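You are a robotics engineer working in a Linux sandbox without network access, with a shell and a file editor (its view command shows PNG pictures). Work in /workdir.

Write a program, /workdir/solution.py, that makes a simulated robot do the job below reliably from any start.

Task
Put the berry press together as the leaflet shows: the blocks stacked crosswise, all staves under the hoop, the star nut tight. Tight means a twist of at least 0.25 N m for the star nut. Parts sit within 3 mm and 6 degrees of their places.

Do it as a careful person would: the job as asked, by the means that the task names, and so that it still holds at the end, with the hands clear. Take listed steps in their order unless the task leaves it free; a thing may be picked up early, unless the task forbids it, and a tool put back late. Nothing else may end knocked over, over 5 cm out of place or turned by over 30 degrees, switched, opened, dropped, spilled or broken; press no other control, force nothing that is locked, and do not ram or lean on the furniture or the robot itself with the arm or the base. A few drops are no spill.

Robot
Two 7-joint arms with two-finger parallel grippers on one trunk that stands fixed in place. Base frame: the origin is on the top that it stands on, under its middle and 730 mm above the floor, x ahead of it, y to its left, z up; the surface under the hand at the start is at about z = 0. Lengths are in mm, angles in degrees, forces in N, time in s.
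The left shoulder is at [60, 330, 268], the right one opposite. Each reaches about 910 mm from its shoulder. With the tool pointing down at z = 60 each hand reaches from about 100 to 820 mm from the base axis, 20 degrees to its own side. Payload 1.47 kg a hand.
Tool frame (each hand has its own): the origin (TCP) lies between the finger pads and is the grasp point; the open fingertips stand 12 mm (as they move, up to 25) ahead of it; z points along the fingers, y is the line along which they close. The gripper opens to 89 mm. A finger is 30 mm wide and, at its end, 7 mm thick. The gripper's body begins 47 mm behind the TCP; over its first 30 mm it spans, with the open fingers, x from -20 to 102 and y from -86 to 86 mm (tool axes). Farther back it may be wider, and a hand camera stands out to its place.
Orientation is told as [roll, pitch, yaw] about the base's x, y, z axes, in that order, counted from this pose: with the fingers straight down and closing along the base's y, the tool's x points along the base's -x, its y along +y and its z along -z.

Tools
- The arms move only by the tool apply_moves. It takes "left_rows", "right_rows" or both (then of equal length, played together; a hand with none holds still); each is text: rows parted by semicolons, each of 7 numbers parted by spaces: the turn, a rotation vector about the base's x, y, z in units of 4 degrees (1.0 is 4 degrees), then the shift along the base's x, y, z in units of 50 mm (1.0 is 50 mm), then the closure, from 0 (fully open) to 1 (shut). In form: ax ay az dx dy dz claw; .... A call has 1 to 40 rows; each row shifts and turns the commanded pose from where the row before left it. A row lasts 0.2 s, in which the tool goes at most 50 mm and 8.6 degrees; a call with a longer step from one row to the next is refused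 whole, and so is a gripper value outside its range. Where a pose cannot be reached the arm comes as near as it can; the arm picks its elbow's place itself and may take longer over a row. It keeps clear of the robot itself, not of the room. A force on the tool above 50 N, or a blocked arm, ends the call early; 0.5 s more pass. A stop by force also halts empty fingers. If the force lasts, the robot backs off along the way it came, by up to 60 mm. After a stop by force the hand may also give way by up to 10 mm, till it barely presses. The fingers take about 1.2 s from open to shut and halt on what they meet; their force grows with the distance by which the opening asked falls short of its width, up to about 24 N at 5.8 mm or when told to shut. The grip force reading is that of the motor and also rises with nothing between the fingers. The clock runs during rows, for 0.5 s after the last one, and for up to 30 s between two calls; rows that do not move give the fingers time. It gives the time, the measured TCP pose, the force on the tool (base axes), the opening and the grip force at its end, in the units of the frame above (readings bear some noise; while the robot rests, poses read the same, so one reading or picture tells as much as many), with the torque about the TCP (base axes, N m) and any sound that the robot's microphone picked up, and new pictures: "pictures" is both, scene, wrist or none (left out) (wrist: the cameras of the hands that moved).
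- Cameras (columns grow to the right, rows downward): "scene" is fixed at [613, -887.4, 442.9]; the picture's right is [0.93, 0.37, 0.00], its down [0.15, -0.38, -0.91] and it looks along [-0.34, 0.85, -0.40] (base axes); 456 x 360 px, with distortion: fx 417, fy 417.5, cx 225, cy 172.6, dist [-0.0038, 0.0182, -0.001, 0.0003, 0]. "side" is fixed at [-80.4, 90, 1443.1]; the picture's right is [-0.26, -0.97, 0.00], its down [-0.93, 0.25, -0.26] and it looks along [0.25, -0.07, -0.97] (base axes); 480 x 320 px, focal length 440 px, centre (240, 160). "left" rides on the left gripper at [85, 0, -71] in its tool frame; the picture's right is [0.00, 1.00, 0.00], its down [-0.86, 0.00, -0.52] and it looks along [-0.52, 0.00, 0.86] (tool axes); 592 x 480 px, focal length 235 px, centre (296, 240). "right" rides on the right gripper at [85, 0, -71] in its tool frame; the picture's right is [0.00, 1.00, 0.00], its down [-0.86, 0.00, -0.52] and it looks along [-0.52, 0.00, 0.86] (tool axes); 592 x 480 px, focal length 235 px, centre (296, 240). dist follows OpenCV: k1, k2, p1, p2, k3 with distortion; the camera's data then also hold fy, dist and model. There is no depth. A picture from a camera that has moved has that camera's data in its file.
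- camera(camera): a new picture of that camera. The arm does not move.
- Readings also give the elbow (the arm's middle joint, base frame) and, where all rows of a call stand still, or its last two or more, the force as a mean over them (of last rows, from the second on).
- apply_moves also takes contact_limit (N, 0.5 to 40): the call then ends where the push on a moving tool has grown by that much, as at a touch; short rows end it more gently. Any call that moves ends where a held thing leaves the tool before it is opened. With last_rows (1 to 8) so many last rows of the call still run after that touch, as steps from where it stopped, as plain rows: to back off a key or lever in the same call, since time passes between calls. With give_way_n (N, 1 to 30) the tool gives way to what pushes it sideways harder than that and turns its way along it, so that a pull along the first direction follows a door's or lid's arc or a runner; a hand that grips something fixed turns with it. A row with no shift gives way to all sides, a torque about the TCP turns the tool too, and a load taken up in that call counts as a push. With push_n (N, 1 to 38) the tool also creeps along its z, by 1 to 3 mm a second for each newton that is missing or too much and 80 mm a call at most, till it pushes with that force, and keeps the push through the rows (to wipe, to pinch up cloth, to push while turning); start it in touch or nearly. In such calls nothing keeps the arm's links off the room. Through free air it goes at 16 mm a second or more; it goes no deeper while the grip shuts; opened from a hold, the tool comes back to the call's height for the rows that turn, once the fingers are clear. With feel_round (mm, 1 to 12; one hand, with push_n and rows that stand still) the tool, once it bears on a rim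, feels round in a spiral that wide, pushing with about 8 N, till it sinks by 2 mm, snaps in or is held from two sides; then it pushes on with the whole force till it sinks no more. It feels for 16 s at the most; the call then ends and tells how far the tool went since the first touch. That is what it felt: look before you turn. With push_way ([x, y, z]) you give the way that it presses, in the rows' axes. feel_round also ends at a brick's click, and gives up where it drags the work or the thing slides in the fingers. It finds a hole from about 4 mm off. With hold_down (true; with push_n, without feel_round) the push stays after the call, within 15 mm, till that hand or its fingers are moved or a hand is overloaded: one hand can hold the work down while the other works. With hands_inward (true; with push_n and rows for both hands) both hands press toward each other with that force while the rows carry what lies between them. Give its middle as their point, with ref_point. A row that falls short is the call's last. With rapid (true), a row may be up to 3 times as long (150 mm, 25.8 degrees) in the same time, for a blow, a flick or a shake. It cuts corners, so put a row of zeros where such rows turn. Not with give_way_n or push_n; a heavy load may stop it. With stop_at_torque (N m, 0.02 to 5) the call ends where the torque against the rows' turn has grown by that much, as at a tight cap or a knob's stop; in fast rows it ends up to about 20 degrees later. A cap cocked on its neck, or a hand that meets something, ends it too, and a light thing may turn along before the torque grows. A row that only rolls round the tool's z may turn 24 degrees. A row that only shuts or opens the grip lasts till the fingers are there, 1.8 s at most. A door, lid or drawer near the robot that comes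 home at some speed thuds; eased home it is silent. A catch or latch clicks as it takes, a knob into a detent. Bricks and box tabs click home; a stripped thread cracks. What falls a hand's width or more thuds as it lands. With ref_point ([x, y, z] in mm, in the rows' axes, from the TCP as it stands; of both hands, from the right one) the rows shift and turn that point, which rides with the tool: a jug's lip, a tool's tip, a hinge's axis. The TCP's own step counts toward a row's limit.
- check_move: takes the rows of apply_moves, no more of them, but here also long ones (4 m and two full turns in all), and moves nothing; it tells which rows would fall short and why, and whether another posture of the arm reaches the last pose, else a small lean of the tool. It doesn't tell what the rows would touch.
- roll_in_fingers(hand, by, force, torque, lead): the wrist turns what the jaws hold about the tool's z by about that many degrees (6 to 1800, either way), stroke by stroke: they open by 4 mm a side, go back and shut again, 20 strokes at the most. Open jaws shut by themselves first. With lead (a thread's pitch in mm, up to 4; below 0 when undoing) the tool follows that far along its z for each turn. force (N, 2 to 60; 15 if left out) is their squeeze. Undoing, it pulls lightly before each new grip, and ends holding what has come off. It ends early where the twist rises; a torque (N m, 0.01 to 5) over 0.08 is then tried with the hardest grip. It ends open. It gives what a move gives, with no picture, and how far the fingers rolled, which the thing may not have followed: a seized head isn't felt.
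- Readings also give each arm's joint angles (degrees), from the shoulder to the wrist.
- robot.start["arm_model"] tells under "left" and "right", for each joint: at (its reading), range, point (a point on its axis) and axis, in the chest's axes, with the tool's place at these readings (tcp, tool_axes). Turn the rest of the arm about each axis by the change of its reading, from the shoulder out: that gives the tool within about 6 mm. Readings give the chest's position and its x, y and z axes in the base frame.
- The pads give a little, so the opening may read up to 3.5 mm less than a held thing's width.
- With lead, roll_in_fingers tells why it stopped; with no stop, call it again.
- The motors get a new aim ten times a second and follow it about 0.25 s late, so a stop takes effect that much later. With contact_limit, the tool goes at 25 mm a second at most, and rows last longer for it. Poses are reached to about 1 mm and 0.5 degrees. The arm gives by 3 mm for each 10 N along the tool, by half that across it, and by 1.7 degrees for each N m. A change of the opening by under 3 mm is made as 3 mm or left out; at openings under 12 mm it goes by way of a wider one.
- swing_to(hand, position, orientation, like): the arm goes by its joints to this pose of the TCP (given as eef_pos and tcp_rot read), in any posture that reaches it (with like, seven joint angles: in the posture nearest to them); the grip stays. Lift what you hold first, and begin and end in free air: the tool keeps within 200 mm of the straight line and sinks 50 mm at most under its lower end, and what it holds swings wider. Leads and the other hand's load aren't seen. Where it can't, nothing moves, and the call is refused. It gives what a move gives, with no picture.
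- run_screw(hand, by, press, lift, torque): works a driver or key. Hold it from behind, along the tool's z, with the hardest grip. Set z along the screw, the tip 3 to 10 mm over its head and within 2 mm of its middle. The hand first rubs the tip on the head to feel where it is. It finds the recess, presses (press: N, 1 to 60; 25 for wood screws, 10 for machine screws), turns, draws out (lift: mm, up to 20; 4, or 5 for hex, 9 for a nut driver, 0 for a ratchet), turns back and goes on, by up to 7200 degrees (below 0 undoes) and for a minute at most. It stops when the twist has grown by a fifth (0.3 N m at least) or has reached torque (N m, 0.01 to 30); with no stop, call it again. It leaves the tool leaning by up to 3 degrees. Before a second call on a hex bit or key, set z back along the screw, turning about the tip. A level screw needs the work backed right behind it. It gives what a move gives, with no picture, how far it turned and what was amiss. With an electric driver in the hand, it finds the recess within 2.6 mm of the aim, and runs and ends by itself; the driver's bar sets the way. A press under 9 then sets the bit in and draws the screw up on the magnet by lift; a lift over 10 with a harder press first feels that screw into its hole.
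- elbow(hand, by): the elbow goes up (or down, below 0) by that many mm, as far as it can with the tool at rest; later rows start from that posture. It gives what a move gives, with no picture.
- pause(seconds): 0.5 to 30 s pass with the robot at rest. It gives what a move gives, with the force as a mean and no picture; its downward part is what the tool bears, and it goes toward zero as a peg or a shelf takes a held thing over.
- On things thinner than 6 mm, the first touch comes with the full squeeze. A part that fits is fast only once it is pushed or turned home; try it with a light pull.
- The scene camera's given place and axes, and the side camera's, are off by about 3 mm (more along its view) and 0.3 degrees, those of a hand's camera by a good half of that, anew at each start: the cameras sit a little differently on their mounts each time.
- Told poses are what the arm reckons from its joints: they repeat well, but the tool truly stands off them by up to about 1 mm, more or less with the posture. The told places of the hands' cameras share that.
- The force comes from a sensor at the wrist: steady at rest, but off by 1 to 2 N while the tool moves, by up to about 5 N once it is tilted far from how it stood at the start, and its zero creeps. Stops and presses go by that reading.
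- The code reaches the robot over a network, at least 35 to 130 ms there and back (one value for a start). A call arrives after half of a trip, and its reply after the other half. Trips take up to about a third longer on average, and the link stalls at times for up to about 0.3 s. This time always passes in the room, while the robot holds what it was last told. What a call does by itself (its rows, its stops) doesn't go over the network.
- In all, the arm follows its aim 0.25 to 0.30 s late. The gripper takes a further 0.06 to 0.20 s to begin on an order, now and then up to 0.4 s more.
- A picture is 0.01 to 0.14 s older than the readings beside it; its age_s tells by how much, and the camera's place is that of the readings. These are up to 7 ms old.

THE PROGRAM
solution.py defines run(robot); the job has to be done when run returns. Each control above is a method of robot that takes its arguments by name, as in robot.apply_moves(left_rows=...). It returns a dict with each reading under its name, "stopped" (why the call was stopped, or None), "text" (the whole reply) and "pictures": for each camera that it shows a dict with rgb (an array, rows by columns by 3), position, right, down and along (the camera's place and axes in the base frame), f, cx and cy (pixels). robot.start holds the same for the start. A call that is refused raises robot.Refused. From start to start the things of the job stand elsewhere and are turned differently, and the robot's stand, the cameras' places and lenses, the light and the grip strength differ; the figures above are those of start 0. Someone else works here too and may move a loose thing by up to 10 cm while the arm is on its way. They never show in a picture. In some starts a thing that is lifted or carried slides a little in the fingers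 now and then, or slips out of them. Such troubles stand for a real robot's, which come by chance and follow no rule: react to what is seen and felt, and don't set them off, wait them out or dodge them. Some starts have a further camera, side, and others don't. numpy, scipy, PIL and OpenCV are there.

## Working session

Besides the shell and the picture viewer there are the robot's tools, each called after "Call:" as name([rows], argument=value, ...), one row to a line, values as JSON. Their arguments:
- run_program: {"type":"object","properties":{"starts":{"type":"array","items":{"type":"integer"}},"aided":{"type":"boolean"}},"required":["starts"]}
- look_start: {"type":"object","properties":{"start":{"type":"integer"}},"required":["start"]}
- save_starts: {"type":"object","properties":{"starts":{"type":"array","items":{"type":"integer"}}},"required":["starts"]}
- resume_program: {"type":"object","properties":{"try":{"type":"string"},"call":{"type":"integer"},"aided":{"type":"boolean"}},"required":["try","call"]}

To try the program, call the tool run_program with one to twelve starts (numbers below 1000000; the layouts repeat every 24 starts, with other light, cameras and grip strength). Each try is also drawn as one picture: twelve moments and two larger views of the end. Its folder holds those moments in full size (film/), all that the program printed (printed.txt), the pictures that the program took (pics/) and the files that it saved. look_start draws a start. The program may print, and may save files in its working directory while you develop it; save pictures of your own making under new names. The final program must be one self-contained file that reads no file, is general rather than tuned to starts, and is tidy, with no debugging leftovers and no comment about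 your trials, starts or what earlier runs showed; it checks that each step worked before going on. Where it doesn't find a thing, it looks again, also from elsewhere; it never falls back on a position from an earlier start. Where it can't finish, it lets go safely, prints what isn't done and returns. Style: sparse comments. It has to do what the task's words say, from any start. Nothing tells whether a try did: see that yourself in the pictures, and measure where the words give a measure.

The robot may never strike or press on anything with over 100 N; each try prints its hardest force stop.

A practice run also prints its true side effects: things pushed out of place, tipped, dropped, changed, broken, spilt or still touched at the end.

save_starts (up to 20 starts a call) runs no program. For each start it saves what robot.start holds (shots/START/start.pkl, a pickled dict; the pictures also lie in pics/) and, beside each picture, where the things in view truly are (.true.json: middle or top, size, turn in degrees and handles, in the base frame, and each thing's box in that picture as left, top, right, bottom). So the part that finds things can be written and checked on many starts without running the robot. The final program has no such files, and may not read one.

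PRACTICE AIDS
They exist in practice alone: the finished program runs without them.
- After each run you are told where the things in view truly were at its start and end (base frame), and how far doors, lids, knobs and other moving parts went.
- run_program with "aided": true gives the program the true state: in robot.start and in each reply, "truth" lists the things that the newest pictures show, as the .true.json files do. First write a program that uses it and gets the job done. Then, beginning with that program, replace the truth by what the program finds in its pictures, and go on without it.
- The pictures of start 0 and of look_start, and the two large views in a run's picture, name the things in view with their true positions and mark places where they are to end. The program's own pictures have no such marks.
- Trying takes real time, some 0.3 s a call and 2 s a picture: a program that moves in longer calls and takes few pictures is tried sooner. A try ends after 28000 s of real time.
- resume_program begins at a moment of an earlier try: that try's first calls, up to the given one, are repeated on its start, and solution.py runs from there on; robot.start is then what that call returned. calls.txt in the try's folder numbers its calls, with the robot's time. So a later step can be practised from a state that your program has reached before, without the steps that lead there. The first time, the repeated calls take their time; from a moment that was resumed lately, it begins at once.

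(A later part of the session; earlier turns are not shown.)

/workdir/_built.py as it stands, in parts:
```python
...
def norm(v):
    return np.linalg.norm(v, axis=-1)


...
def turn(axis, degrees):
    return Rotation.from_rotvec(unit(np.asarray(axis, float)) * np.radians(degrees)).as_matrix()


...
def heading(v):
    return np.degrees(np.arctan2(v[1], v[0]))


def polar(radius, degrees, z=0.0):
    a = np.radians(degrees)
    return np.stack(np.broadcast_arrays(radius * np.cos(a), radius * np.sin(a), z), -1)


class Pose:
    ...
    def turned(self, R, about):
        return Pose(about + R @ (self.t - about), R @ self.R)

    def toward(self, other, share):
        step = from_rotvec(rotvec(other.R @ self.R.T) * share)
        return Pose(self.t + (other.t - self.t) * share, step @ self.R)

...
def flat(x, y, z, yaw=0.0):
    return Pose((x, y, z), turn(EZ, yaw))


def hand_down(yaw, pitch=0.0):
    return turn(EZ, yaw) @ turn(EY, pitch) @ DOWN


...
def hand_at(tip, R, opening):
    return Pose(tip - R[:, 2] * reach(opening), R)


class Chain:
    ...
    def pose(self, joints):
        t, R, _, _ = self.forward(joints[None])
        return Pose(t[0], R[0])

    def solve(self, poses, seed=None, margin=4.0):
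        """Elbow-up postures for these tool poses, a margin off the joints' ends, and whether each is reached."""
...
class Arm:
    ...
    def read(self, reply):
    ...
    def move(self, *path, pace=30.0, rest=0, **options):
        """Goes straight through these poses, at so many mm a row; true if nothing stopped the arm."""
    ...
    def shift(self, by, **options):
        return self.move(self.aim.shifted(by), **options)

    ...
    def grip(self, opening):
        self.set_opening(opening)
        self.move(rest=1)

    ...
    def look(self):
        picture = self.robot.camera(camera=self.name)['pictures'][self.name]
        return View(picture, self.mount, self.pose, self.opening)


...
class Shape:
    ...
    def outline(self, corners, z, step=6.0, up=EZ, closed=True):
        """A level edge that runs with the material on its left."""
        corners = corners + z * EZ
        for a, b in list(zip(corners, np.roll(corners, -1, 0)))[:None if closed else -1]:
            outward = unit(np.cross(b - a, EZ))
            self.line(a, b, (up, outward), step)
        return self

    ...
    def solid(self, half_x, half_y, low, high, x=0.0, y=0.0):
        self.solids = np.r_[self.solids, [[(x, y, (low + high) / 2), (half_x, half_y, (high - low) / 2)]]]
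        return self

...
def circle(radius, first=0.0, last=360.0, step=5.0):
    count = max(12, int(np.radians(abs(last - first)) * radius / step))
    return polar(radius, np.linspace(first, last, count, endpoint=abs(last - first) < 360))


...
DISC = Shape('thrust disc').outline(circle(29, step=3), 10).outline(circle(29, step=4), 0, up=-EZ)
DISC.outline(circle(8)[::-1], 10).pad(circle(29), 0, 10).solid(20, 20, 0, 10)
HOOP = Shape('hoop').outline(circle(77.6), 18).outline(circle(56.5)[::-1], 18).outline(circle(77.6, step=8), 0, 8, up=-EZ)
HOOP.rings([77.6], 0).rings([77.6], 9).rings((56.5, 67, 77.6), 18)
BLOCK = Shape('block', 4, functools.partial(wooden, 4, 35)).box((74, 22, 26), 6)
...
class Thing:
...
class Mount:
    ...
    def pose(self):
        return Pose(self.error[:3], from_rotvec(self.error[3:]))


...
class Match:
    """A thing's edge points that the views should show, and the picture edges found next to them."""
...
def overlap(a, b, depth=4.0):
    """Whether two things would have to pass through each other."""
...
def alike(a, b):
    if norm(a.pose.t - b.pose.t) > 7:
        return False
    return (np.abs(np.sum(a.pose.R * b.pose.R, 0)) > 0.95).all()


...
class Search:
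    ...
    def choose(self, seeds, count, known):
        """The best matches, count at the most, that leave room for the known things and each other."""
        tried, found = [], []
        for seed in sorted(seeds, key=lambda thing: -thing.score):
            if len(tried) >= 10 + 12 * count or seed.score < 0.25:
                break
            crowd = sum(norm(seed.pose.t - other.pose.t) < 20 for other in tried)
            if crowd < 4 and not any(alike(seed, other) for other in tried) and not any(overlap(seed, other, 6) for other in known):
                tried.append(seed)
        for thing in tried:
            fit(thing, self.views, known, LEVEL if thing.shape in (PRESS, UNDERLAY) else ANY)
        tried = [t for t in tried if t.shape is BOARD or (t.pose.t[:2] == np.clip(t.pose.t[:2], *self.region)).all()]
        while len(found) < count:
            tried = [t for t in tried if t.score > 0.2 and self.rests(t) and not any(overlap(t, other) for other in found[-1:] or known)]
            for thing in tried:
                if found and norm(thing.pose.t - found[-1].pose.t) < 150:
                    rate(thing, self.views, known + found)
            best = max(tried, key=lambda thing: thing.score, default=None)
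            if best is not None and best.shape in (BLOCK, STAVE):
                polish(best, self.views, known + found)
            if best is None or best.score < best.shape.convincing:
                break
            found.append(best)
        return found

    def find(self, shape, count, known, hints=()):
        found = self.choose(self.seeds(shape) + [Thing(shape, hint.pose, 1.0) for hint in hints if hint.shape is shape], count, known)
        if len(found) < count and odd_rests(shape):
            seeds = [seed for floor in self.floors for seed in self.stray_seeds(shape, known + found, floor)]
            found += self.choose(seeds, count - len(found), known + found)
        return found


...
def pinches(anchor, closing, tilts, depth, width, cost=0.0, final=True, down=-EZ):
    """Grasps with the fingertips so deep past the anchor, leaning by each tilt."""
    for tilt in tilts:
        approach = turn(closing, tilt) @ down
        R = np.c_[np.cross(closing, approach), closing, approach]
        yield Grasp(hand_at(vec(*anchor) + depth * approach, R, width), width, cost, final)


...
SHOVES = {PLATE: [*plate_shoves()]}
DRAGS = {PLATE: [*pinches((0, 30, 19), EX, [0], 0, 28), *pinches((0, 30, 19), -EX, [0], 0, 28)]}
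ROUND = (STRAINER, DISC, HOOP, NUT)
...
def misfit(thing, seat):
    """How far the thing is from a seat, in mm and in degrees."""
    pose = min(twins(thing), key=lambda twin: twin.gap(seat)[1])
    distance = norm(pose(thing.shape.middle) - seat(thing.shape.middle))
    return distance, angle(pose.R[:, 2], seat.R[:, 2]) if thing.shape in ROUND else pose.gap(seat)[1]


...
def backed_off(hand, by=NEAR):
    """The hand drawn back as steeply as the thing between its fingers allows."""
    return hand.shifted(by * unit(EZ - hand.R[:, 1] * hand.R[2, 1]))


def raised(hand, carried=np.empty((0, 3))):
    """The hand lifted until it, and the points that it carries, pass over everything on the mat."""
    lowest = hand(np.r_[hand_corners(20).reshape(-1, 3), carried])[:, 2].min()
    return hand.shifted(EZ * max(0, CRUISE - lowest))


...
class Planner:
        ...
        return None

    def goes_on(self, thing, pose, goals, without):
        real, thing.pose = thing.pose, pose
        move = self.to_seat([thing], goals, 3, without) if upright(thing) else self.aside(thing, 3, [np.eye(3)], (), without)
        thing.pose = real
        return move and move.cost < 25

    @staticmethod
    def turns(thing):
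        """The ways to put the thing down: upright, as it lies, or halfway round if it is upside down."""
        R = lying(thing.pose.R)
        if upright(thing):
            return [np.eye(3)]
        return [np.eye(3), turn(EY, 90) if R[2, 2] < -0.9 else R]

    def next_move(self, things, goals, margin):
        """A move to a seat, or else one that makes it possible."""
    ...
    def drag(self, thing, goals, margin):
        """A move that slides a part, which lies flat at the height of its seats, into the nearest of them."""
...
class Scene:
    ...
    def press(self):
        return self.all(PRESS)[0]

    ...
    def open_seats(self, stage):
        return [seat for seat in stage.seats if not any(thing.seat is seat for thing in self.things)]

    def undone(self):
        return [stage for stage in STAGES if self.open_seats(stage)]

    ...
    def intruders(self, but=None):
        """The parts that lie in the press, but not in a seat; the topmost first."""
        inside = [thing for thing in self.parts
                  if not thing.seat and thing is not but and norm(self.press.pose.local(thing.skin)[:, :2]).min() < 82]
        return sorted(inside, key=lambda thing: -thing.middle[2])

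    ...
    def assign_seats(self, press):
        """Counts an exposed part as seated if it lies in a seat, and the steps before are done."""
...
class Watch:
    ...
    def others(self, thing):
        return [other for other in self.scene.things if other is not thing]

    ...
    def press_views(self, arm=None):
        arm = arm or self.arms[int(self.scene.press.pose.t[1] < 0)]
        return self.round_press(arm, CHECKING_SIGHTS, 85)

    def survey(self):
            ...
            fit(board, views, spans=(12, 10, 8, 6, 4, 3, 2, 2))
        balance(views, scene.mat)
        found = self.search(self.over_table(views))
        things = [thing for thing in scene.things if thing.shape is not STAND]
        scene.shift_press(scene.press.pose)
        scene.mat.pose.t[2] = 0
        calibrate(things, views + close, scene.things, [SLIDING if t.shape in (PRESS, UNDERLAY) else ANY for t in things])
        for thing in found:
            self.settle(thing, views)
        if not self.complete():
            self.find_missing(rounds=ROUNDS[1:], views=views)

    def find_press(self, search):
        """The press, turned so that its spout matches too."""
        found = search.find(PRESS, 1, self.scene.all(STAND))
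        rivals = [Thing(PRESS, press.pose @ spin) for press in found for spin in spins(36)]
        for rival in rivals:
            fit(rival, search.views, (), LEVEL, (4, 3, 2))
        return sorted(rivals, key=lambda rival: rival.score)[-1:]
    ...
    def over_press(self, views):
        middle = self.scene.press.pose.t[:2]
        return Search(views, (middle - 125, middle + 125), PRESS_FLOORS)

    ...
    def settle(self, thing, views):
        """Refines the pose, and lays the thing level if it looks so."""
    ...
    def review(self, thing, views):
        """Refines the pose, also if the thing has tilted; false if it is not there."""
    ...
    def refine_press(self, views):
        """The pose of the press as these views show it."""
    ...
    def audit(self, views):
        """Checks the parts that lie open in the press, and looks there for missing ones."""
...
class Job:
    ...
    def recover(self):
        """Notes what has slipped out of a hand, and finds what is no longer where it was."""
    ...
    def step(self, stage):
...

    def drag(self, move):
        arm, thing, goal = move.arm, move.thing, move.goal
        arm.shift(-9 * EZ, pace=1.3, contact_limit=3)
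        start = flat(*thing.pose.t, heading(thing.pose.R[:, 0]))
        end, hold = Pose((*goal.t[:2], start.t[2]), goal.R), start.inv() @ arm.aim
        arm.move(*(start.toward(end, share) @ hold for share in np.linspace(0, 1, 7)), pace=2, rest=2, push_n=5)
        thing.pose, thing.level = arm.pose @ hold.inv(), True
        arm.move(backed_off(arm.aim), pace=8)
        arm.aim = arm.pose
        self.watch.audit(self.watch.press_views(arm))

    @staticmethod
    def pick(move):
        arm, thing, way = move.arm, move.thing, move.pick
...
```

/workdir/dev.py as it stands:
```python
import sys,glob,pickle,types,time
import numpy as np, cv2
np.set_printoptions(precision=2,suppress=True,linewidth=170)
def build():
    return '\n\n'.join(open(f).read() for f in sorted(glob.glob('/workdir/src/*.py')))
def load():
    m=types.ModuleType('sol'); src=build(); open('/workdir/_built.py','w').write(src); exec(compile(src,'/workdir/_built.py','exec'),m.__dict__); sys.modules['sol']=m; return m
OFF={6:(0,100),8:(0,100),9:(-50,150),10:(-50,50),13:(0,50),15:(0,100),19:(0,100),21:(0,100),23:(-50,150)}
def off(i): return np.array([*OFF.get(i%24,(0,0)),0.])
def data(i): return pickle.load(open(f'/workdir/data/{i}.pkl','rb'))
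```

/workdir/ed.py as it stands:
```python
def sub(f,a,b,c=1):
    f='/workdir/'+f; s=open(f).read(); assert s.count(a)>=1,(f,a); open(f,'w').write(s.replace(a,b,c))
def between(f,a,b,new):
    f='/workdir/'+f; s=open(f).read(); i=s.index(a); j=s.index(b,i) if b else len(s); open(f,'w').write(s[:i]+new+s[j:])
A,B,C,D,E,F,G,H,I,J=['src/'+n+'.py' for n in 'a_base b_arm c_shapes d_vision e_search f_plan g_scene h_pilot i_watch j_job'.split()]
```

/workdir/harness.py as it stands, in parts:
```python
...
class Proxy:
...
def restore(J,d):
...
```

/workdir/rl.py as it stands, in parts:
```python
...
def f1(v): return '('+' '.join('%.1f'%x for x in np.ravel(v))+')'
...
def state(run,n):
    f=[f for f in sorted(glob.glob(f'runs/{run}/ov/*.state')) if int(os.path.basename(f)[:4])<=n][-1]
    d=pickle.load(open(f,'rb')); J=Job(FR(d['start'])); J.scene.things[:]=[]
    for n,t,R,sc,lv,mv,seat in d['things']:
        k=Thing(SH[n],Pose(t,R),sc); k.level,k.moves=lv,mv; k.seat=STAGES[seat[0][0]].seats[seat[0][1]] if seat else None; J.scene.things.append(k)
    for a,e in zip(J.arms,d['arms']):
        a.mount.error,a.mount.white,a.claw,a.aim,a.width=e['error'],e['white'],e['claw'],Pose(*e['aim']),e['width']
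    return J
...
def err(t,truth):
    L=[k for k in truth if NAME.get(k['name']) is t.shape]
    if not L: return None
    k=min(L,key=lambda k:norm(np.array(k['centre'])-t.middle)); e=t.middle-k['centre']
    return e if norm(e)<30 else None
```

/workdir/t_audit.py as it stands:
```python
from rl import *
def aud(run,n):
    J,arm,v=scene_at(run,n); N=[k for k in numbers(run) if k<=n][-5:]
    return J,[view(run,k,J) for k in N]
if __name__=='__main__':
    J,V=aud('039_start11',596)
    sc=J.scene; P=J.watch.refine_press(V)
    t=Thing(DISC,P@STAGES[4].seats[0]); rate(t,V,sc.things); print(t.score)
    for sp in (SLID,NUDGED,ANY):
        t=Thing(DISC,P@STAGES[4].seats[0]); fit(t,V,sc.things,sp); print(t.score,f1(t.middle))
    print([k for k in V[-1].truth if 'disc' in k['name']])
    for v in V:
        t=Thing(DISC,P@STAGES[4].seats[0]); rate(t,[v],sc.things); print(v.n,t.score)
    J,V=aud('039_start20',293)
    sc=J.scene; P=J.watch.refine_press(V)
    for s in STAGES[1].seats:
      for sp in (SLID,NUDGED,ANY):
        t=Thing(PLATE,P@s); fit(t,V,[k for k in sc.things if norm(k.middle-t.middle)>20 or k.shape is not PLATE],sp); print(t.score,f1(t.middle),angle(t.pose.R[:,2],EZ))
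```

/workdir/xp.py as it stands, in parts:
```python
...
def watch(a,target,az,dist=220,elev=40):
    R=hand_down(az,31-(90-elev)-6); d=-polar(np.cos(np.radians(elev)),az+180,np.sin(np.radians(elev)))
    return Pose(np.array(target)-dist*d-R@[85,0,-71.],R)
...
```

```bash
cd /workdir && python - <<'E'
from ed import *
sub(F,"DRAGS = {PLATE: [*pinches((0, 30, 19), EX, [0], 0, 28), *pinches((0, 30, 19), -EX, [0], 0, 28)]}",
"DRAGS = {PLATE: [*pinches((0, 32, 19), EX, [0], 0, 0), *pinches((0, 32, 19), -EX, [0], 0, 0)]}")
between(J,"    def drag(self, move):","    @staticmethod\n    def pick",'''    def drag(self, move):
        """Slides the thing along under the fingertips, which go farther as they slip on it."""
        arm, thing, goal = move.arm, move.thing, move.goal
        arm.shift(-9 * EZ, pace=1.3, contact_limit=3)
        start = flat(*thing.pose.t, heading(thing.pose.R[:, 0]))
        end, hold = Pose((*goal.t[:2], start.t[2]), goal.R), start.inv() @ arm.aim
        arm.move(*(start.toward(end, share) @ hold for share in np.linspace(0, 1.6, 9)), pace=2, push_n=4)
        thing.pose, thing.level = start.toward(end, 0.7), True
        arm.move(backed_off(arm.aim), pace=8)
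        arm.aim = arm.pose
        self.watch.audit(self.watch.press_views(arm))

''')
sub(C,"""DISC.outline(circle(8)[::-1], 10).pad(circle(29), 0, 10).solid(20, 20, 0, 10)
""","""DISC.outline(circle(8)[::-1], 10).pad(circle(29), 0, 10)
DISC.solid(7, 18, 0, 10, x=15).solid(7, 18, 0, 10, x=-15).solid(18, 7, 0, 10, y=15).solid(18, 7, 0, 10, y=-15)
""")
sub(I,"""            self.settle(thing, views)
        scene.assign_seats(press)
""","""            self.settle(thing, views)
        stage = scene.undone()[0]
        for thing, seat in itertools.product(scene.intruders(), scene.open_seats(stage)):
            if thing.shape is stage.shape and np.less(misfit(thing, press @ seat), (8, 15)).all():
                rival = Thing(thing.shape, press @ seat)
                fit(rival, views, self.others(thing), SLID)
                if rival.score > thing.score - 0.025:
                    thing.pose, thing.score, thing.level = rival.pose, rival.score, True
        scene.assign_seats(press)
""")
E
cat > t_tmp.py <<'E'
from t_audit import *
import re
for log in sorted(glob.glob('runs/03[6-9]*/log.txt')):
    run=log.split('/')[1]
    for n in [int(l.split()[0]) for l in open(log) if 'AUDIT' in l][:4]:
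        J,V=aud(run,n); sc=J.scene
        P=J.watch.refine_press(V)
        for t in [t for t in sc.parts if norm((t.middle-P.t)[:2])<60 and t.shape is PLATE]:
            if len(Match(t,V,sc.things).index)<60 or any(k.shape is BLOCK and k.seat for k in sc.things): continue
            J.watch.review(t,V)
            for s in STAGES[1].seats:
                if np.less(misfit(t,P@s),(12,30)).all():
                    r=Thing(PLATE,P@s); fit(r,V,J.watch.others(t),SLID)
                    k=min([k for k in V[-1].truth if 'plate' in k['name']],key=lambda k:norm(k['centre']-t.middle))
                    print(run,n,'misfit',f1(misfit(t,P@s)),'score %.3f level %.3f'%(t.score,r.score),f1(misfit(r,P@s)),'true',k['centre'],k['yaw'],k['tilt'])
J,V=aud('039_start11',596)
print([(f1(t.middle),t.score) for t in J.watch.over_press(V).find(DISC,1,J.scene.things)])
E
python t_tmp.py
```

```text
038_start15 231 misfit (0.8 2.0) score 0.590 level 0.595 (0.5 1.9) true [366.0, 26.0, 48.0] -88.0 0
038_start15 276 misfit (3.1 8.7) score 0.660 level 0.673 (3.5 9.9) true [368.0, 29.0, 48.0] -78.0 0
038_start15 324 misfit (4.0 11.2) score 0.680 level 0.583 (2.5 5.4) true [368.0, 29.0, 48.0] -78.0 0
038_start15 324 misfit (7.8 13.4) score 0.686 level 0.561 (4.5 4.9) true [312.0, 17.0, 48.0] 103.0 0
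038_start15 362 misfit (4.3 11.6) score 0.704 level 0.589 (2.2 4.7) true [368.0, 29.0, 48.0] -78.0 0
038_start15 362 misfit (7.9 13.3) score 0.722 level 0.573 (4.2 4.0) true [312.0, 17.0, 48.0] 103.0 0
039_start0 234 misfit (0.8 2.1) score 0.658 level 0.655 (0.6 2.1) true [366.0, -75.0, 48.0] -88.0 0
039_start0 464 misfit (0.9 2.3) score 0.654 level 0.645 (0.7 2.4) true [366.0, -75.0, 48.0] -88.0 0
039_start0 659 misfit (0.7 2.0) score 0.673 level 0.660 (0.5 2.0) true [366.0, -75.0, 48.0] -88.0 0
039_start11 308 misfit (1.7 2.7) score 0.587 level 0.619 (1.7 2.8) true [367.0, -76.0, 48.0] -87.0 0
039_start11 387 misfit (2.1 1.9) score 0.575 level 0.576 (2.2 1.8) true [368.0, -76.0, 48.0] -87.0 0
039_start11 387 misfit (1.1 1.1) score 0.528 level 0.467 (0.8 1.0) true [316.0, -74.0, 48.0] 90.0 0
039_start12 239 misfit (1.1 0.7) score 0.611 level 0.606 (1.1 0.7) true [314.0, -75.0, 48.0] 90.0 0
039_start20 243 misfit (0.6 0.3) score 0.568 level 0.567 (0.6 0.5) true [366.0, -75.0, 48.0] -90.0 0
039_start20 293 misfit (0.8 1.1) score 0.632 level 0.635 (0.9 1.2) true [367.0, -75.0, 48.0] -89.0 0
039_start20 331 misfit (1.1 0.8) score 0.632 level 0.633 (1.0 0.8) true [367.0, -75.0, 48.0] -89.0 0
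039_start20 331 misfit (4.2 7.5) score 0.631 level 0.628 (1.0 2.2) true [314.0, -75.0, 48.0] 93.0 0
[('(340.4 -77.4 111.9)', np.float64(0.7001608656490964))]
```

```bash
cd /workdir && cat > solution.py <<'E'
exec(open('/workdir/harness.py').read())
def run(robot):
    robot=Proxy(robot); d=pickle.load(open('/workdir/runs/039_start12/ov/0239_plan.state','rb')); robot.start={**d['start'],**robot.start}
    J=Job(robot); restore(J,d); arm=J.arms[1]
    def truth():
        arm.look(); L=sorted([k for k in ST['truth'] if 'plate' in k['name'] or 'strainer' in k['name']],key=lambda k:-k['centre'][0])
        log('TRUTH',[(k['centre'],k['yaw'],k['tilt']) for k in L]); k=L[0]
        return flat(*(vec(*k['centre'])-polar(26,k['yaw']+90))[:2],39.6,k['yaw'])
    for deg in (0,30,-30):
        if deg:
            pl=truth(); hand=hand_at(pl(vec(0,32,19)),hand_down(heading(pl.R[:,0])-90),0); top=raised(backed_off(hand))
            arm.grip(0); J.pilot.fly(arm,top,arm.chain.solve([top])[0][0]); arm.move(backed_off(hand),hand,contact_limit=4,pace=8)
            arm.shift(-9*EZ,pace=1.3,contact_limit=3); a=arm.aim
            arm.move(*(a.turned(turn(EZ,deg*s),J.scene.press.pose.t) for s in np.linspace(0,1,9)),pace=2,push_n=4)
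            arm.shift(50*EZ,pace=8); arm.aim=arm.pose
            truth()
            for t in J.scene.all(PLATE): t.seat=None; J.scene.things.remove(t)
            J.watch.audit(J.watch.press_views(arm))
        for k in range(5):
            truth()
            if J.scene.undone()[0] is not STAGES[1]: break
            try: J.recover(); J.step(STAGES[1])
            except Lost as e: J.doubts.append(e.things)
            except Trouble: pass
E
```

```text
(no output)
```

Call:
resume_program(try="039_start12", call=239, aided=true)

```text
start 12: the program crashed; ended at 1196 s after 725 calls; force stops 0; side effects: none; picture: runs/043_start12/film.png
truly, at the start (base frame, mm): round strainer middle [360.0, 110.0, 18.0], turned -90.0 degrees; half pressing plate middle [391.0, 260.0, 16.0], turned -90.0 degrees; half pressing plate middle [306.0, 260.0, 16.0], turned -90.0 degrees; press block middle [67.0, 195.0, 13.0], turned -15.0 degrees; press block middle [182.0, 105.0, 21.0], turned -62.0 degrees; press block middle [120.0, -158.0, 13.0], turned -155.0 degrees; press block middle [249.0, -309.0, 21.0], turned -173.0 degrees; red thrust disc middle [390.0, -245.0, 13.0], turned -90.0 degrees; basket stave middle [506.0, 133.0, 58.0], turned -80.0 degrees; basket stave middle [561.0, 7.0, 14.0], turned 94.0 degrees; basket stave middle [470.0, 193.0, 58.0], turned -90.0 degrees; basket stave middle [506.0, 315.0, 58.0], turned -158.0 degrees; basket stave middle [543.0, 255.0, 50.0], turned 115.0 degrees; basket stave middle [459.0, -53.0, 58.0], turned -95.0 degrees; basket stave middle [501.0, -136.0, 58.0], turned 100.0 degrees; basket stave middle [470.0, -343.0, 58.0], turned -90.0 degrees
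truly, at the end (base frame, mm): round strainer middle [339.0, -75.0, 46.0], turned 128.0 degrees; half pressing plate middle [313.0, -74.0, 48.0], turned 91.0 degrees; half pressing plate middle [369.0, -74.0, 48.0], turned -90.0 degrees; press block middle [67.0, 195.0, 13.0], turned -15.0 degrees; press block middle [182.0, 105.0, 21.0], turned -62.0 degrees; press block middle [120.0, -158.0, 13.0], turned -155.0 degrees; press block middle [249.0, -309.0, 21.0], turned -173.0 degrees; red thrust disc middle [390.0, -245.0, 13.0], turned -90.0 degrees; basket stave middle [506.0, 133.0, 58.0], turned -80.0 degrees; basket stave middle [561.0, 7.0, 14.0], turned 94.0 degrees; basket stave middle [470.0, 193.0, 58.0], turned -90.0 degrees; basket stave middle [506.0, 315.0, 58.0], turned -158.0 degrees; basket stave middle [543.0, 255.0, 50.0], turned 115.0 degrees; basket stave middle [459.0, -53.0, 58.0], turned -95.0 degrees; basket stave middle [501.0, -136.0, 58.0], turned 100.0 degrees; basket stave middle [470.0, -343.0, 58.0], turned -90.0 degrees
Traceback (most recent call last):
  File "solution.py", line 22, in run
    try: J.recover(); J.step(STAGES[1])
                      ~~~~~~^^^^^^^^^^^
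  File "<string>", line 59, in g
  File "<string>", line 105, in b_step
<run_path>.Abort: 2 seated, best 2
```

```bash
cd /workdir; ./lg 043_start12 | cut -c1-170
```

```text
   1     0    1 TRUTH [([367.0, -71.0, 48.0], -86.0, 0), ([339.0, -75.0, 46.0], 129.0, 0), ([314.0, -75.0, 48.0], 90.0, 0)]
   1     0    1 PLAN drag 0.1s half plate (367.3 -70.8 48.1) y-87.0 t0.0 sc0.62L right (339.7 -74.1 49.9) gap 8.7
   7   335    9    refine half plate (367.4 -69.8 47.6) y-87.0 t0.0 sc0.63L moved (0.1 1.0 0.0) 0.0 ERR(0.4 1.2 -0.4) true y-86.0 t0 
  29   374   65 AUDIT 5
  29   374   65    refine half plate (313.9 -75.0 47.6) y90.4 t0.2 sc0.62L moved (-0.3 -0.4 0.1) 0.3 ERR(-0.1 0.0 -0.4) true y90.0 t0 True
  29   374   65    refine half plate (367.6 -71.0 47.6) y-87.4 t0.0 sc0.63L moved (1.5 1.0 0.0) 1.7 ERR(-0.4 1.0 -0.4) true y-87.0 t0 True
  29   374   65      half plate (367.6 -71.0 47.6) y-87.4 t0.0 sc0.63L LOOSE ERR(-0.4 1.0 -0.4) true y-87.0 t0 
  30   374   66 TRUTH [([368.0, -72.0, 48.0], -87.0, 0), ([339.0, -75.0, 46.0], 129.0, 0), ([314.0, -75.0, 48.0], 90.0, 0)]
  30   374   66 PLAN drag 0.1s half plate (367.6 -71.0 47.6) y-87.4 t0.0 sc0.63L right (339.9 -73.6 49.9) gap 8.8
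  36   383   74    refine half plate (367.7 -71.0 47.6) y-87.1 t0.0 sc0.61L moved (0.1 -0.1 0.0) 0.3 ERR(-0.3 1.0 -0.4) true y-87.0 t0 
  57   410  121 AUDIT 5
  57   410  121    refine half plate (313.8 -75.4 47.6) y90.2 t0.2 sc0.62L moved (0.1 -0.0 0.0) 0.1 ERR(-0.2 0.6 -0.4) true y90.0 t0 True
  57   410  121    refine half plate (367.5 -71.7 47.6) y-87.6 t0.0 sc0.65L moved (1.2 0.4 -0.0) 1.6 ERR(-0.5 0.3 -0.4) true y-87.0 t0 True
  57   410  121      half plate (367.4 -71.8 47.4) y-87.7 t0.1 sc0.65L LOOSE ERR(-0.6 0.2 -0.6) true y-87.0 t0 
  58   410  121 TRUTH [([368.0, -72.0, 48.0], -87.0, 0), ([339.0, -75.0, 46.0], 129.0, 0), ([314.0, -76.0, 48.0], 90.0, 0)]
  58   410  121 PLAN drag 0.0s half plate (367.4 -71.8 47.4) y-87.7 t0.1 sc0.65L right (339.8 -74.1 49.9) gap 8.8
  64   419  130    refine half plate (367.6 -71.0 47.6) y-87.5 t0.0 sc0.61L moved (0.2 0.6 0.0) 0.2 ERR(-0.4 1.0 -0.4) true y-87.0 t0 
  85   446  174 AUDIT 5
  85   446  175    refine half plate (313.7 -75.6 47.7) y90.0 t0.2 sc0.62L moved (-0.1 -0.2 0.1) 0.3 ERR(-0.3 -0.6 -0.3) true y90.0 t0 True
  85   446  175    refine half plate (367.6 -72.2 47.6) y-88.0 t0.0 sc0.64L moved (1.5 0.5 0.0) 1.3 ERR(-0.4 -0.2 -0.4) true y-88.0 t0 True
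  85   446  175      half plate (367.6 -72.2 47.7) y-88.0 t0.1 sc0.64L LOOSE ERR(-0.4 -0.2 -0.3) true y-88.0 t0 
  86   446  175 TRUTH [([368.0, -72.0, 48.0], -88.0, 0), ([339.0, -75.0, 46.0], 129.0, 0), ([314.0, -75.0, 48.0], 90.0, 0)]
  86   446  175 PLAN drag 0.0s half plate (367.6 -72.2 47.7) y-88.0 t0.1 sc0.64L right (339.7 -74.2 49.9) gap 8.8
  92   455  184    refine half plate (368.0 -71.7 47.6) y-87.9 t0.0 sc0.63L moved (0.4 0.5 -0.0) 0.2 ERR(-0.0 0.3 -0.4) true y-88.0 t0 
 114   484  230 AUDIT 5
 114   484  230    refine half plate (313.8 -74.5 47.7) y89.5 t0.2 sc0.60L moved (0.0 0.3 0.0) 0.5 ERR(-0.2 0.5 -0.3) true y90.0 t0 True
 114   484  230    refine half plate (368.0 -71.8 47.6) y-88.2 t0.0 sc0.59L moved (1.7 1.1 0.0) 1.2 ERR(-0.0 1.2 -0.4) true y-88.0 t0 True
 114   484  230      half plate (368.0 -71.8 47.6) y-88.2 t0.0 sc0.59L LOOSE ERR(-0.0 1.2 -0.4) true y-88.0 t0 
 115   484  231 TRUTH [([368.0, -73.0, 48.0], -88.0, 0), ([339.0, -75.0, 46.0], 128.0, 0), ([314.0, -75.0, 48.0], 90.0, 0)]
 115   484  231 PLAN drag 0.0s half plate (368.0 -71.8 47.6) y-88.2 t0.0 sc0.59L right (339.8 -73.7 49.9) gap 8.7
 121   493  239    refine half plate (367.9 -71.7 47.6) y-88.3 t0.0 sc0.62L moved (-0.0 0.2 0.0) 0.1 ERR(-0.1 1.3 -0.4) true y-88.0 t0 
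 142   520  285 AUDIT 5
 142   520  285    refine half plate (313.8 -75.3 47.8) y89.8 t0.2 sc0.61L moved (0.1 -0.1 0.0) 0.4 ERR(-0.2 -0.3 -0.2) true y90.0 t0 True
 142   520  285    refine half plate (367.7 -72.3 47.6) y-88.5 t0.0 sc0.66L moved (1.4 0.4 -0.0) 1.0 ERR(-0.3 0.7 -0.4) true y-88.0 t0 True
 142   520  285      half plate (367.7 -72.3 47.3) y-88.5 t0.1 sc0.66L LOOSE ERR(-0.3 0.7 -0.7) true y-88.0 t0 
 143   520  285 TRUTH [([368.0, -73.0, 48.0], -88.0, 0), ([339.0, -75.0, 46.0], 128.0, 0), ([314.0, -75.0, 48.0], 90.0, 0)]
 150   538  343 TRUTH [([367.0, -67.0, 48.0], -78.0, 0), ([340.0, -74.0, 46.0], 132.0, 0), ([313.0, -77.0, 48.0], 97.0, 0)]
 168   563  364 AUDIT 5
 168   563  368      half plate (312.6 -75.9 47.8) y96.8 t0.1 sc0.62L LOOSE ERR(-0.4 1.1 -0.2) true y97.0 t0 
 169   563  372 TRUTH [([367.0, -67.0, 48.0], -78.0, 0), ([340.0, -74.0, 46.0], 132.0, 0), ([313.0, -77.0, 48.0], 97.0, 0)]
 169   563  372 PLAN drag 0.0s half plate (312.6 -75.9 47.8) y96.8 t0.1 sc0.62L left (339.7 -73.6 49.9) gap 7.6
 176   581  384    refine half plate (312.8 -75.9 47.6) y96.8 t0.0 sc0.64L moved (0.2 0.0 -0.0) 0.0 ERR(-0.2 1.1 -0.4) true y97.0 t0 
 196   608  430 AUDIT 4
 196   608  430    refine half plate (313.5 -74.0 47.6) y94.8 t0.0 sc0.58L moved (-0.1 1.5 -0.0) 2.8 ERR(-0.5 1.0 -0.4) true y95.0 t0 True
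 196   608  431      half plate (313.5 -74.0 47.3) y94.9 t0.2 sc0.58L LOOSE ERR(-0.5 1.0 -0.7) true y95.0 t0 
 196   608  431      half plate (367.6 -68.6 47.1) y-83.6 t0.2 sc0.62L LOOSE ERR(-0.4 -0.6 -0.9) true y-81.0 t0 
 197   608  432 TRUTH [([368.0, -68.0, 48.0], -81.0, 0), ([340.0, -74.0, 46.0], 131.0, 0), ([314.0, -75.0, 48.0], 95.0, 0)]
 197   608  432 PLAN drag 0.0s half plate (313.5 -74.0 47.3) y94.9 t0.2 sc0.58L left (339.8 -73.7 49.9) gap 6.8
 203   621  443    refine half plate (313.8 -73.9 47.6) y95.2 t0.0 sc0.62L moved (0.4 0.1 -0.0) 0.2 ERR(-0.2 1.1 -0.4) true y95.0 t0 
 223   649  489 AUDIT 4
 223   649  490    refine half plate (313.5 -73.7 47.5) y94.8 t0.0 sc0.57L moved (-0.5 1.5 -0.0) 3.2 ERR(-0.5 0.3 -0.5) true y94.0 t0 True
 223   649  490    refine half plate (367.6 -67.7 47.1) y-81.9 t0.2 sc0.70L moved (0.1 0.2 -0.0) 1.7 ERR(-0.4 0.3 -0.9) true y-81.0 t0 True
 223   649  490      half plate (313.5 -73.6 47.0) y94.7 t0.1 sc0.58L LOOSE ERR(-0.5 0.4 -1.0) true y94.0 t0 
 223   649  490      half plate (367.6 -68.2 47.0) y-82.9 t0.1 sc0.68L LOOSE ERR(-0.4 -0.2 -1.0) true y-81.0 t0 
 224   649  490 TRUTH [([368.0, -68.0, 48.0], -81.0, 0), ([340.0, -74.0, 46.0], 131.0, 0), ([314.0, -74.0, 48.0], 94.0, 0)]
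 224   649  490 PLAN drag 0.0s half plate (313.5 -73.6 47.0) y94.7 t0.1 sc0.58L left (339.9 -73.5 49.9) gap 6.9
 230   661  501    refine half plate (313.7 -73.4 47.6) y94.6 t0.0 sc0.62L moved (0.2 0.1 -0.0) 0.1 ERR(-0.3 0.6 -0.4) true y94.0 t0 
 250   688  547 AUDIT 4
 250   688  547    refine half plate (313.9 -73.6 47.6) y94.4 t0.0 sc0.58L moved (-0.1 1.2 -0.0) 3.0 ERR(-0.1 0.4 -0.4) true y94.0 t0 True
 250   688  547    refine half plate (367.8 -68.1 47.0) y-82.4 t0.1 sc0.69L moved (0.3 -0.2 0.0) 0.6 ERR(-0.2 -0.1 -1.0) true y-82.0 t0 True
 250   688  547      half plate (367.8 -68.1 47.0) y-82.4 t0.1 sc0.69L LOOSE ERR(-0.2 -0.1 -1.0) true y-82.0 t0 
 251   688  548 TRUTH [([368.0, -68.0, 48.0], -82.0, 0), ([340.0, -74.0, 46.0], 130.0, 0), ([314.0, -74.0, 48.0], 94.0, 0)]
 251   688  548 PLAN drag 0.1s half plate (367.8 -68.1 47.0) y-82.4 t0.1 sc0.69L right (340.0 -73.8 49.9) gap 8.5
 258   700  558    refine half plate (367.6 -67.8 47.6) y-82.5 t0.0 sc0.63L moved (-0.2 0.4 0.0) 0.1 ERR(-0.4 0.2 -0.4) true y-82.0 t0 
 279   728  604 AUDIT 5
 279   728  604    refine half plate (313.1 -73.9 47.3) y92.1 t0.2 sc0.60L moved (-0.3 -0.9 0.0) 2.3 ERR(0.1 1.1 -0.7) true y92.0 t0 True
 279   728  604    refine half plate (367.2 -71.3 47.6) y-85.1 t0.0 sc0.66L moved (0.8 -0.5 -0.0) 2.6 ERR(-0.8 0.7 -0.4) true y-85.0 t0 True
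 279   728  604      half plate (367.1 -71.5 47.5) y-85.4 t0.2 sc0.66L LOOSE ERR(-0.9 0.5 -0.5) true y-85.0 t0 
 280   728  604 TRUTH [([368.0, -72.0, 48.0], -85.0, 0), ([339.0, -75.0, 46.0], 129.0, 0), ([313.0, -75.0, 48.0], 92.0, 0)]
 280   728  604 PLAN drag 0.1s half plate (367.1 -71.5 47.5) y-85.4 t0.2 sc0.66L right (339.6 -74.1 49.9) gap 8.9
 286   737  611    refine half plate (367.4 -71.1 47.6) y-85.0 t0.0 sc0.68L moved (0.3 0.2 -0.0) 0.4 ERR(-0.6 0.9 -0.4) true y-85.0 t0 
 307   764  645 AUDIT 5
 307   764  645    refine half plate (312.8 -73.8 47.3) y91.8 t0.2 sc0.60L moved (-0.3 -0.1 0.0) 0.3 ERR(-0.2 1.2 -0.7) true y92.0 t0 True
 307   764  645    refine half plate (367.1 -71.4 47.6) y-86.0 t0.0 sc0.64L moved (1.2 0.7 -0.0) 2.5 ERR(-0.9 0.6 -0.4) true y-86.0 t0 True
 307   764  645      half plate (367.1 -71.4 47.6) y-86.0 t0.0 sc0.64L LOOSE ERR(-0.9 0.6 -0.4) true y-86.0 t0 
 308   764  646 TRUTH [([368.0, -72.0, 48.0], -86.0, 0), ([339.0, -75.0, 46.0], 129.0, 0), ([313.0, -75.0, 48.0], 92.0, 0)]
 315   782  689 TRUTH [([369.0, -74.0, 48.0], -90.0, 0), ([339.0, -75.0, 46.0], 128.0, 0), ([313.0, -74.0, 48.0], 91.0, 0)]
 332   800  701 AUDIT 5
 333   800  708 TRUTH [([369.0, -74.0, 48.0], -90.0, 0), ([339.0, -75.0, 46.0], 128.0, 0), ([313.0, -74.0, 48.0], 91.0, 0)]
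 333   800  708 PLAN failed half plates could not make out or take hold of: a part
 333   800  708 TROUBLE could not make out or take hold of: a part
 334   800  708 TRUTH [([369.0, -74.0, 48.0], -90.0, 0), ([339.0, -75.0, 46.0], 128.0, 0), ([313.0, -74.0, 48.0], 91.0, 0)]
 334   800  708 FIND []
 405   856  749 AUDIT 5
 405   856  749    refine half plate (312.8 -73.6 48.0) y90.7 t0.0 sc0.60L moved (-0.2 0.5 0.0) 0.3 ERR(-0.2 0.4 0.0) true y91.0 t0 True
 529   980  896 SURVEY  ['(-0.6 -0.3 0.8 -0.5 2.3 0.8)', '(-0.4 -2.6 0.1 0.4 -0.1 0.1)'] missing [('half plate', 1)]
 529   980  896      stave (560.8 5.9 15.5) y-85.8 t98.8 sc0.64 ERR(-0.2 -1.1 1.5) true y94.0 t81
 529   980  896      stave (505.6 -446.2 57.8) y54.6 t0.0 sc0.59L 
 529   980  896      star nut (285.1 -248.4 31.7) y3.4 t0.0 sc0.46L 
 529   980  896 PLAN failed half plates could not make out or take hold of: a part
 529   980  896 TROUBLE could not make out or take hold of: a part
 530   980  911 TRUTH [([369.0, -74.0, 48.0], -90.0, 0), ([339.0, -75.0, 46.0], 128.0, 0), ([313.0, -74.0, 48.0], 91.0, 0)]
 530   980  911 FIND []
 601  1065  956 AUDIT 5
 601  1065  956    refine half plate (313.0 -73.4 48.0) y90.8 t0.0 sc0.62L moved (0.4 0.1 0.0) 0.2 ERR(0.0 0.6 0.0) true y91.0 t0 True
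 725  1196 1109 SURVEY  ['(-0.6 -0.3 0.8 -0.5 2.3 0.8)', '(-0.4 -2.6 0.1 0.4 -0.1 0.1)'] missing [('half plate', 1)]
 725  1196 1109      stave (505.8 -446.2 57.8) y54.3 t0.0 sc0.57L 
 725  1196 1109      star nut (285.4 -248.6 31.7) y3.5 t0.0 sc0.46L 
```

```bash
cd /workdir && python - <<'E'
from ed import *
sub(J,"np.linspace(0, 1.6, 9)","np.linspace(0, 3, 13)")
sub(E,"""    if norm(a.pose.t - b.pose.t) > 7:
        return False
    return (np.abs(np.sum(a.pose.R * b.pose.R, 0)) > 0.95).all()""","""    return norm(a.middle - b.middle) < 7 and (np.abs(np.sum(a.pose.R * b.pose.R, 0)) > 0.95).all()""")
sub(E,"crowd = sum(norm(seed.pose.t - other.pose.t) < 20","crowd = sum(norm(seed.middle - other.middle) < 20")
E
cat > t_tmp.py <<'E'
from t_audit import *
import re
for log in sorted(glob.glob('runs/03[0-9]*/log.txt')):
    run=log.split('/')[1]
    for n in [int(l.split()[0]) for l in open(log) if 'AUDIT 5' in l or 'AUDIT 4' in l][:3]:
      try:
        J,V=aud(run,n); sc=J.scene
        P=J.watch.refine_press(V)
        st=state(run,n).scene; stage=st.undone()[0]
        out=[]
        for s in st.open_seats(stage):
            r=Thing(stage.shape,P@s)
            if any(overlap(r,k,6) for k in sc.things): continue
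            fit(r,V,sc.things,ANY); e=err(r,V[-1].truth)
            out.append('%.2f%s%s'%(r.score,'' if e is None or norm(e)>6 else '*','o'*any(overlap(r,k) for k in sc.things)))
        print(run,n,stage.name,out)
      except Exception as e: print(run,n,'x',repr(e)[:60])
E
python t_tmp.py
```

```text
031_start9 206 lower blocks ['0.13', '0.10']
031_start9 422 thrust disc ['0.19']
031_start9 782 staves ['0.00', '0.02o', '0.01o']
032_start3 189 x IndexError('list index out of range')
032_start3 347 lower blocks ['0.17', '0.18']
032_start3 548 lower blocks ['0.17', '0.19']
033_start15 601 staves ['0.00o', '0.03o']
033_start15 693 staves ['0.00o', '0.02o']
033_start15 789 staves ['0.00o', '0.03o']
033_start16 193 lower blocks ['0.14', '0.09']
033_start16 415 staves ['0.01', '0.01', '0.02o', '0.02o', '0.01']
034_start12 266 upper blocks ['0.16', '0.14']
034_start12 522 staves ['0.02o']
034_start14 543 staves ['0.01']
034_start14 761 staves ['0.01']
035_start1 248 upper blocks ['0.15', '0.16']
035_start1 408 staves ['0.01', '0.02', '0.02', '0.03o', '0.01o', '0.00']
035_start1 503 staves ['0.01o', '0.02o', '0.02o']
035_start17 546 staves ['0.01o', '0.02']
035_start23 321 upper blocks ['0.22']
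035_start23 402 upper blocks ['0.21']
035_start23 483 upper blocks ['0.22']
038_start15 231 half plates ['0.45']
038_start15 276 half plates ['0.58*']
038_start15 324 half plates []
039_start0 156 half plates ['0.42', '0.41']
039_start0 234 half plates ['0.41']
039_start0 464 half plates ['0.41']
039_start11 232 half plates ['0.42', '0.40']
039_start11 308 half plates ['0.34']
039_start11 387 lower blocks ['0.34*', '0.18']
039_start12 157 half plates ['0.42', '0.43']
039_start12 239 half plates ['0.59*']
039_start20 164 half plates ['0.45', '0.45']
039_start20 243 half plates ['0.38o']
039_start20 293 half plates ['0.62*']
```

```bash
cd /workdir && cat > t_tmp.py <<'E'
from t_audit import *
import re
for s in PARTS: s.convincing=0
k=0
for log in sorted(glob.glob('runs/03[0-9]*/log.txt')):
    run=log.split('/')[1]
    for n in [int(l.split()[0]) for l in open(log) if 'AUDIT 5' in l or 'AUDIT 4' in l][:3]:
      k+=1
      if k%2!=int(sys.argv[1]): continue
      try:
        J,V=aud(run,n); sc=J.scene
        P=J.watch.refine_press(V)
        st=state(run,n).scene; stage=st.undone()[0]
        out=[]; s=J.watch.over_press(V)
        for shape in PARTS:
            for r in s.find(shape,1,sc.things,[Thing(stage.shape,P@q) for q in st.open_seats(stage)]):
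                e=err(r,V[-1].truth)
                out.append('%s %.2f%s'%(shape.name[-5:],r.score,'' if e is None or norm(e)>6 else '*'))
        print(run,n,stage.name,out,flush=True)
      except Exception as e: print(run,n,'x',repr(e)[:60])
E
sed -i '1a import sys' t_tmp.py; (python t_tmp.py 0 > /tmp/o0 & python t_tmp.py 1 > /tmp/o1; wait); sort /tmp/o0 /tmp/o1
```

```text
031_start9 206 lower blocks ['hoop 0.69', 'ainer 0.55', ' disc 0.25', 'plate 0.35', 'stave 0.26', 'r nut 0.21']
031_start9 422 thrust disc ['hoop 0.68', 'ainer 0.26', ' disc 0.35', 'plate 0.28', 'stave 0.26', 'r nut 0.32']
031_start9 782 staves ['hoop 0.20', 'ainer 0.25', ' disc 0.34', 'plate 0.24', 'stave 0.30', 'r nut 0.31']
032_start3 189 x IndexError('list index out of range')
032_start3 347 lower blocks ['hoop 0.68', 'ainer 0.32', ' disc 0.27', 'plate 0.40', 'stave 0.30', 'r nut 0.22']
032_start3 548 lower blocks ['hoop 0.68', 'ainer 0.33', ' disc 0.29', 'plate 0.36', 'stave 0.23', 'r nut 0.26']
033_start15 601 staves ['ainer 0.26', ' disc 0.38', 'plate 0.25', 'stave 0.24', 'r nut 0.31']
033_start15 693 staves ['ainer 0.25', ' disc 0.36', 'plate 0.24', 'stave 0.23', 'r nut 0.29']
033_start15 789 staves ['ainer 0.27', ' disc 0.21', 'plate 0.24', 'stave 0.29', 'r nut 0.31']
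033_start16 193 lower blocks ['hoop 0.65', 'ainer 0.20', ' disc 0.20', 'plate 0.32', 'stave 0.32', 'r nut 0.22']
033_start16 415 staves ['ainer 0.27', ' disc 0.35', 'plate 0.24', 'stave 0.23', 'r nut 0.31']
034_start12 266 upper blocks ['hoop 0.60', 'ainer 0.26', ' disc 0.26', 'plate 0.32', 'block 0.36', 'stave 0.38', 'r nut 0.21']
034_start12 522 staves [' disc 0.32', 'plate 0.21', 'stave 0.31', 'r nut 0.27']
034_start14 543 staves ['ainer 0.27', ' disc 0.38', 'plate 0.29', 'stave 0.28', 'r nut 0.33']
034_start14 761 staves ['ainer 0.27', ' disc 0.39', 'plate 0.23', 'stave 0.24', 'r nut 0.32']
035_start1 248 upper blocks ['hoop 0.68', 'ainer 0.32', ' disc 0.26', 'plate 0.33', 'block 0.24', 'stave 0.32', 'r nut 0.20']
035_start1 408 staves ['hoop 0.67', 'ainer 0.24', ' disc 0.32', 'plate 0.28', 'block 0.22', 'stave 0.35', 'r nut 0.31']
035_start1 503 staves ['ainer 0.22', ' disc 0.35', 'plate 0.24', 'block 0.21', 'stave 0.36', 'r nut 0.30']
035_start17 546 staves ['ainer 0.23', ' disc 0.35', 'plate 0.25', 'stave 0.23', 'r nut 0.21']
035_start23 321 upper blocks ['hoop 0.70', 'ainer 0.29', ' disc 0.26', 'plate 0.32', 'block 0.26', 'stave 0.31', 'r nut 0.27']
035_start23 402 upper blocks ['hoop 0.71', 'ainer 0.29', ' disc 0.25', 'plate 0.31', 'block 0.35', 'stave 0.25', 'r nut 0.27']
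035_start23 483 upper blocks ['hoop 0.69', 'ainer 0.30', ' disc 0.29', 'plate 0.30', 'block 0.26', 'stave 0.30', 'r nut 0.33']
038_start15 231 half plates ['hoop 0.66', 'ainer 0.52', ' disc 0.24', 'plate 0.54*', 'stave 0.31', 'r nut 0.23']
038_start15 276 half plates ['hoop 0.66', 'ainer 0.27', ' disc 0.23', 'plate 0.58*', 'stave 0.24', 'r nut 0.24']
038_start15 324 half plates ['hoop 0.65', 'ainer 0.30', ' disc 0.24', 'plate 0.43', 'stave 0.26', 'r nut 0.23']
039_start0 156 half plates ['hoop 0.67', 'ainer 0.72*', ' disc 0.36', 'plate 0.46', 'stave 0.24', 'r nut 0.30']
039_start0 234 half plates ['hoop 0.65', 'ainer 0.30', ' disc 0.28', 'plate 0.41', 'block 0.25', 'stave 0.28', 'r nut 0.26']
039_start0 464 half plates ['hoop 0.65', 'ainer 0.49', ' disc 0.29', 'plate 0.41', 'block 0.22', 'stave 0.28', 'r nut 0.25']
039_start11 232 half plates ['hoop 0.66', 'ainer 0.68*', ' disc 0.32', 'plate 0.46', 'stave 0.31', 'r nut 0.28']
039_start11 308 half plates ['hoop 0.61', 'ainer 0.42', ' disc 0.27', 'plate 0.67*', 'stave 0.25', 'r nut 0.25']
039_start11 387 lower blocks ['hoop 0.65', 'ainer 0.29', ' disc 0.29', 'plate 0.35', 'block 0.75*', 'stave 0.29', 'r nut 0.26']
039_start12 157 half plates ['hoop 0.65', 'ainer 0.65*', ' disc 0.31', 'plate 0.45', 'stave 0.32', 'r nut 0.29']
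039_start12 239 half plates ['hoop 0.70', 'ainer 0.51', ' disc 0.24', 'plate 0.59*', 'stave 0.27', 'r nut 0.23']
039_start20 164 half plates ['hoop 0.69', 'ainer 0.71*', ' disc 0.34', 'plate 0.45', 'r nut 0.29']
039_start20 243 half plates ['hoop 0.68', 'ainer 0.43', ' disc 0.24', 'plate 0.64*', 'stave 0.22', 'r nut 0.25']
039_start20 293 half plates ['hoop 0.68', 'ainer 0.57', ' disc 0.21', 'plate 0.62*', 'block 0.25', 'stave 0.22', 'r nut 0.24']
```

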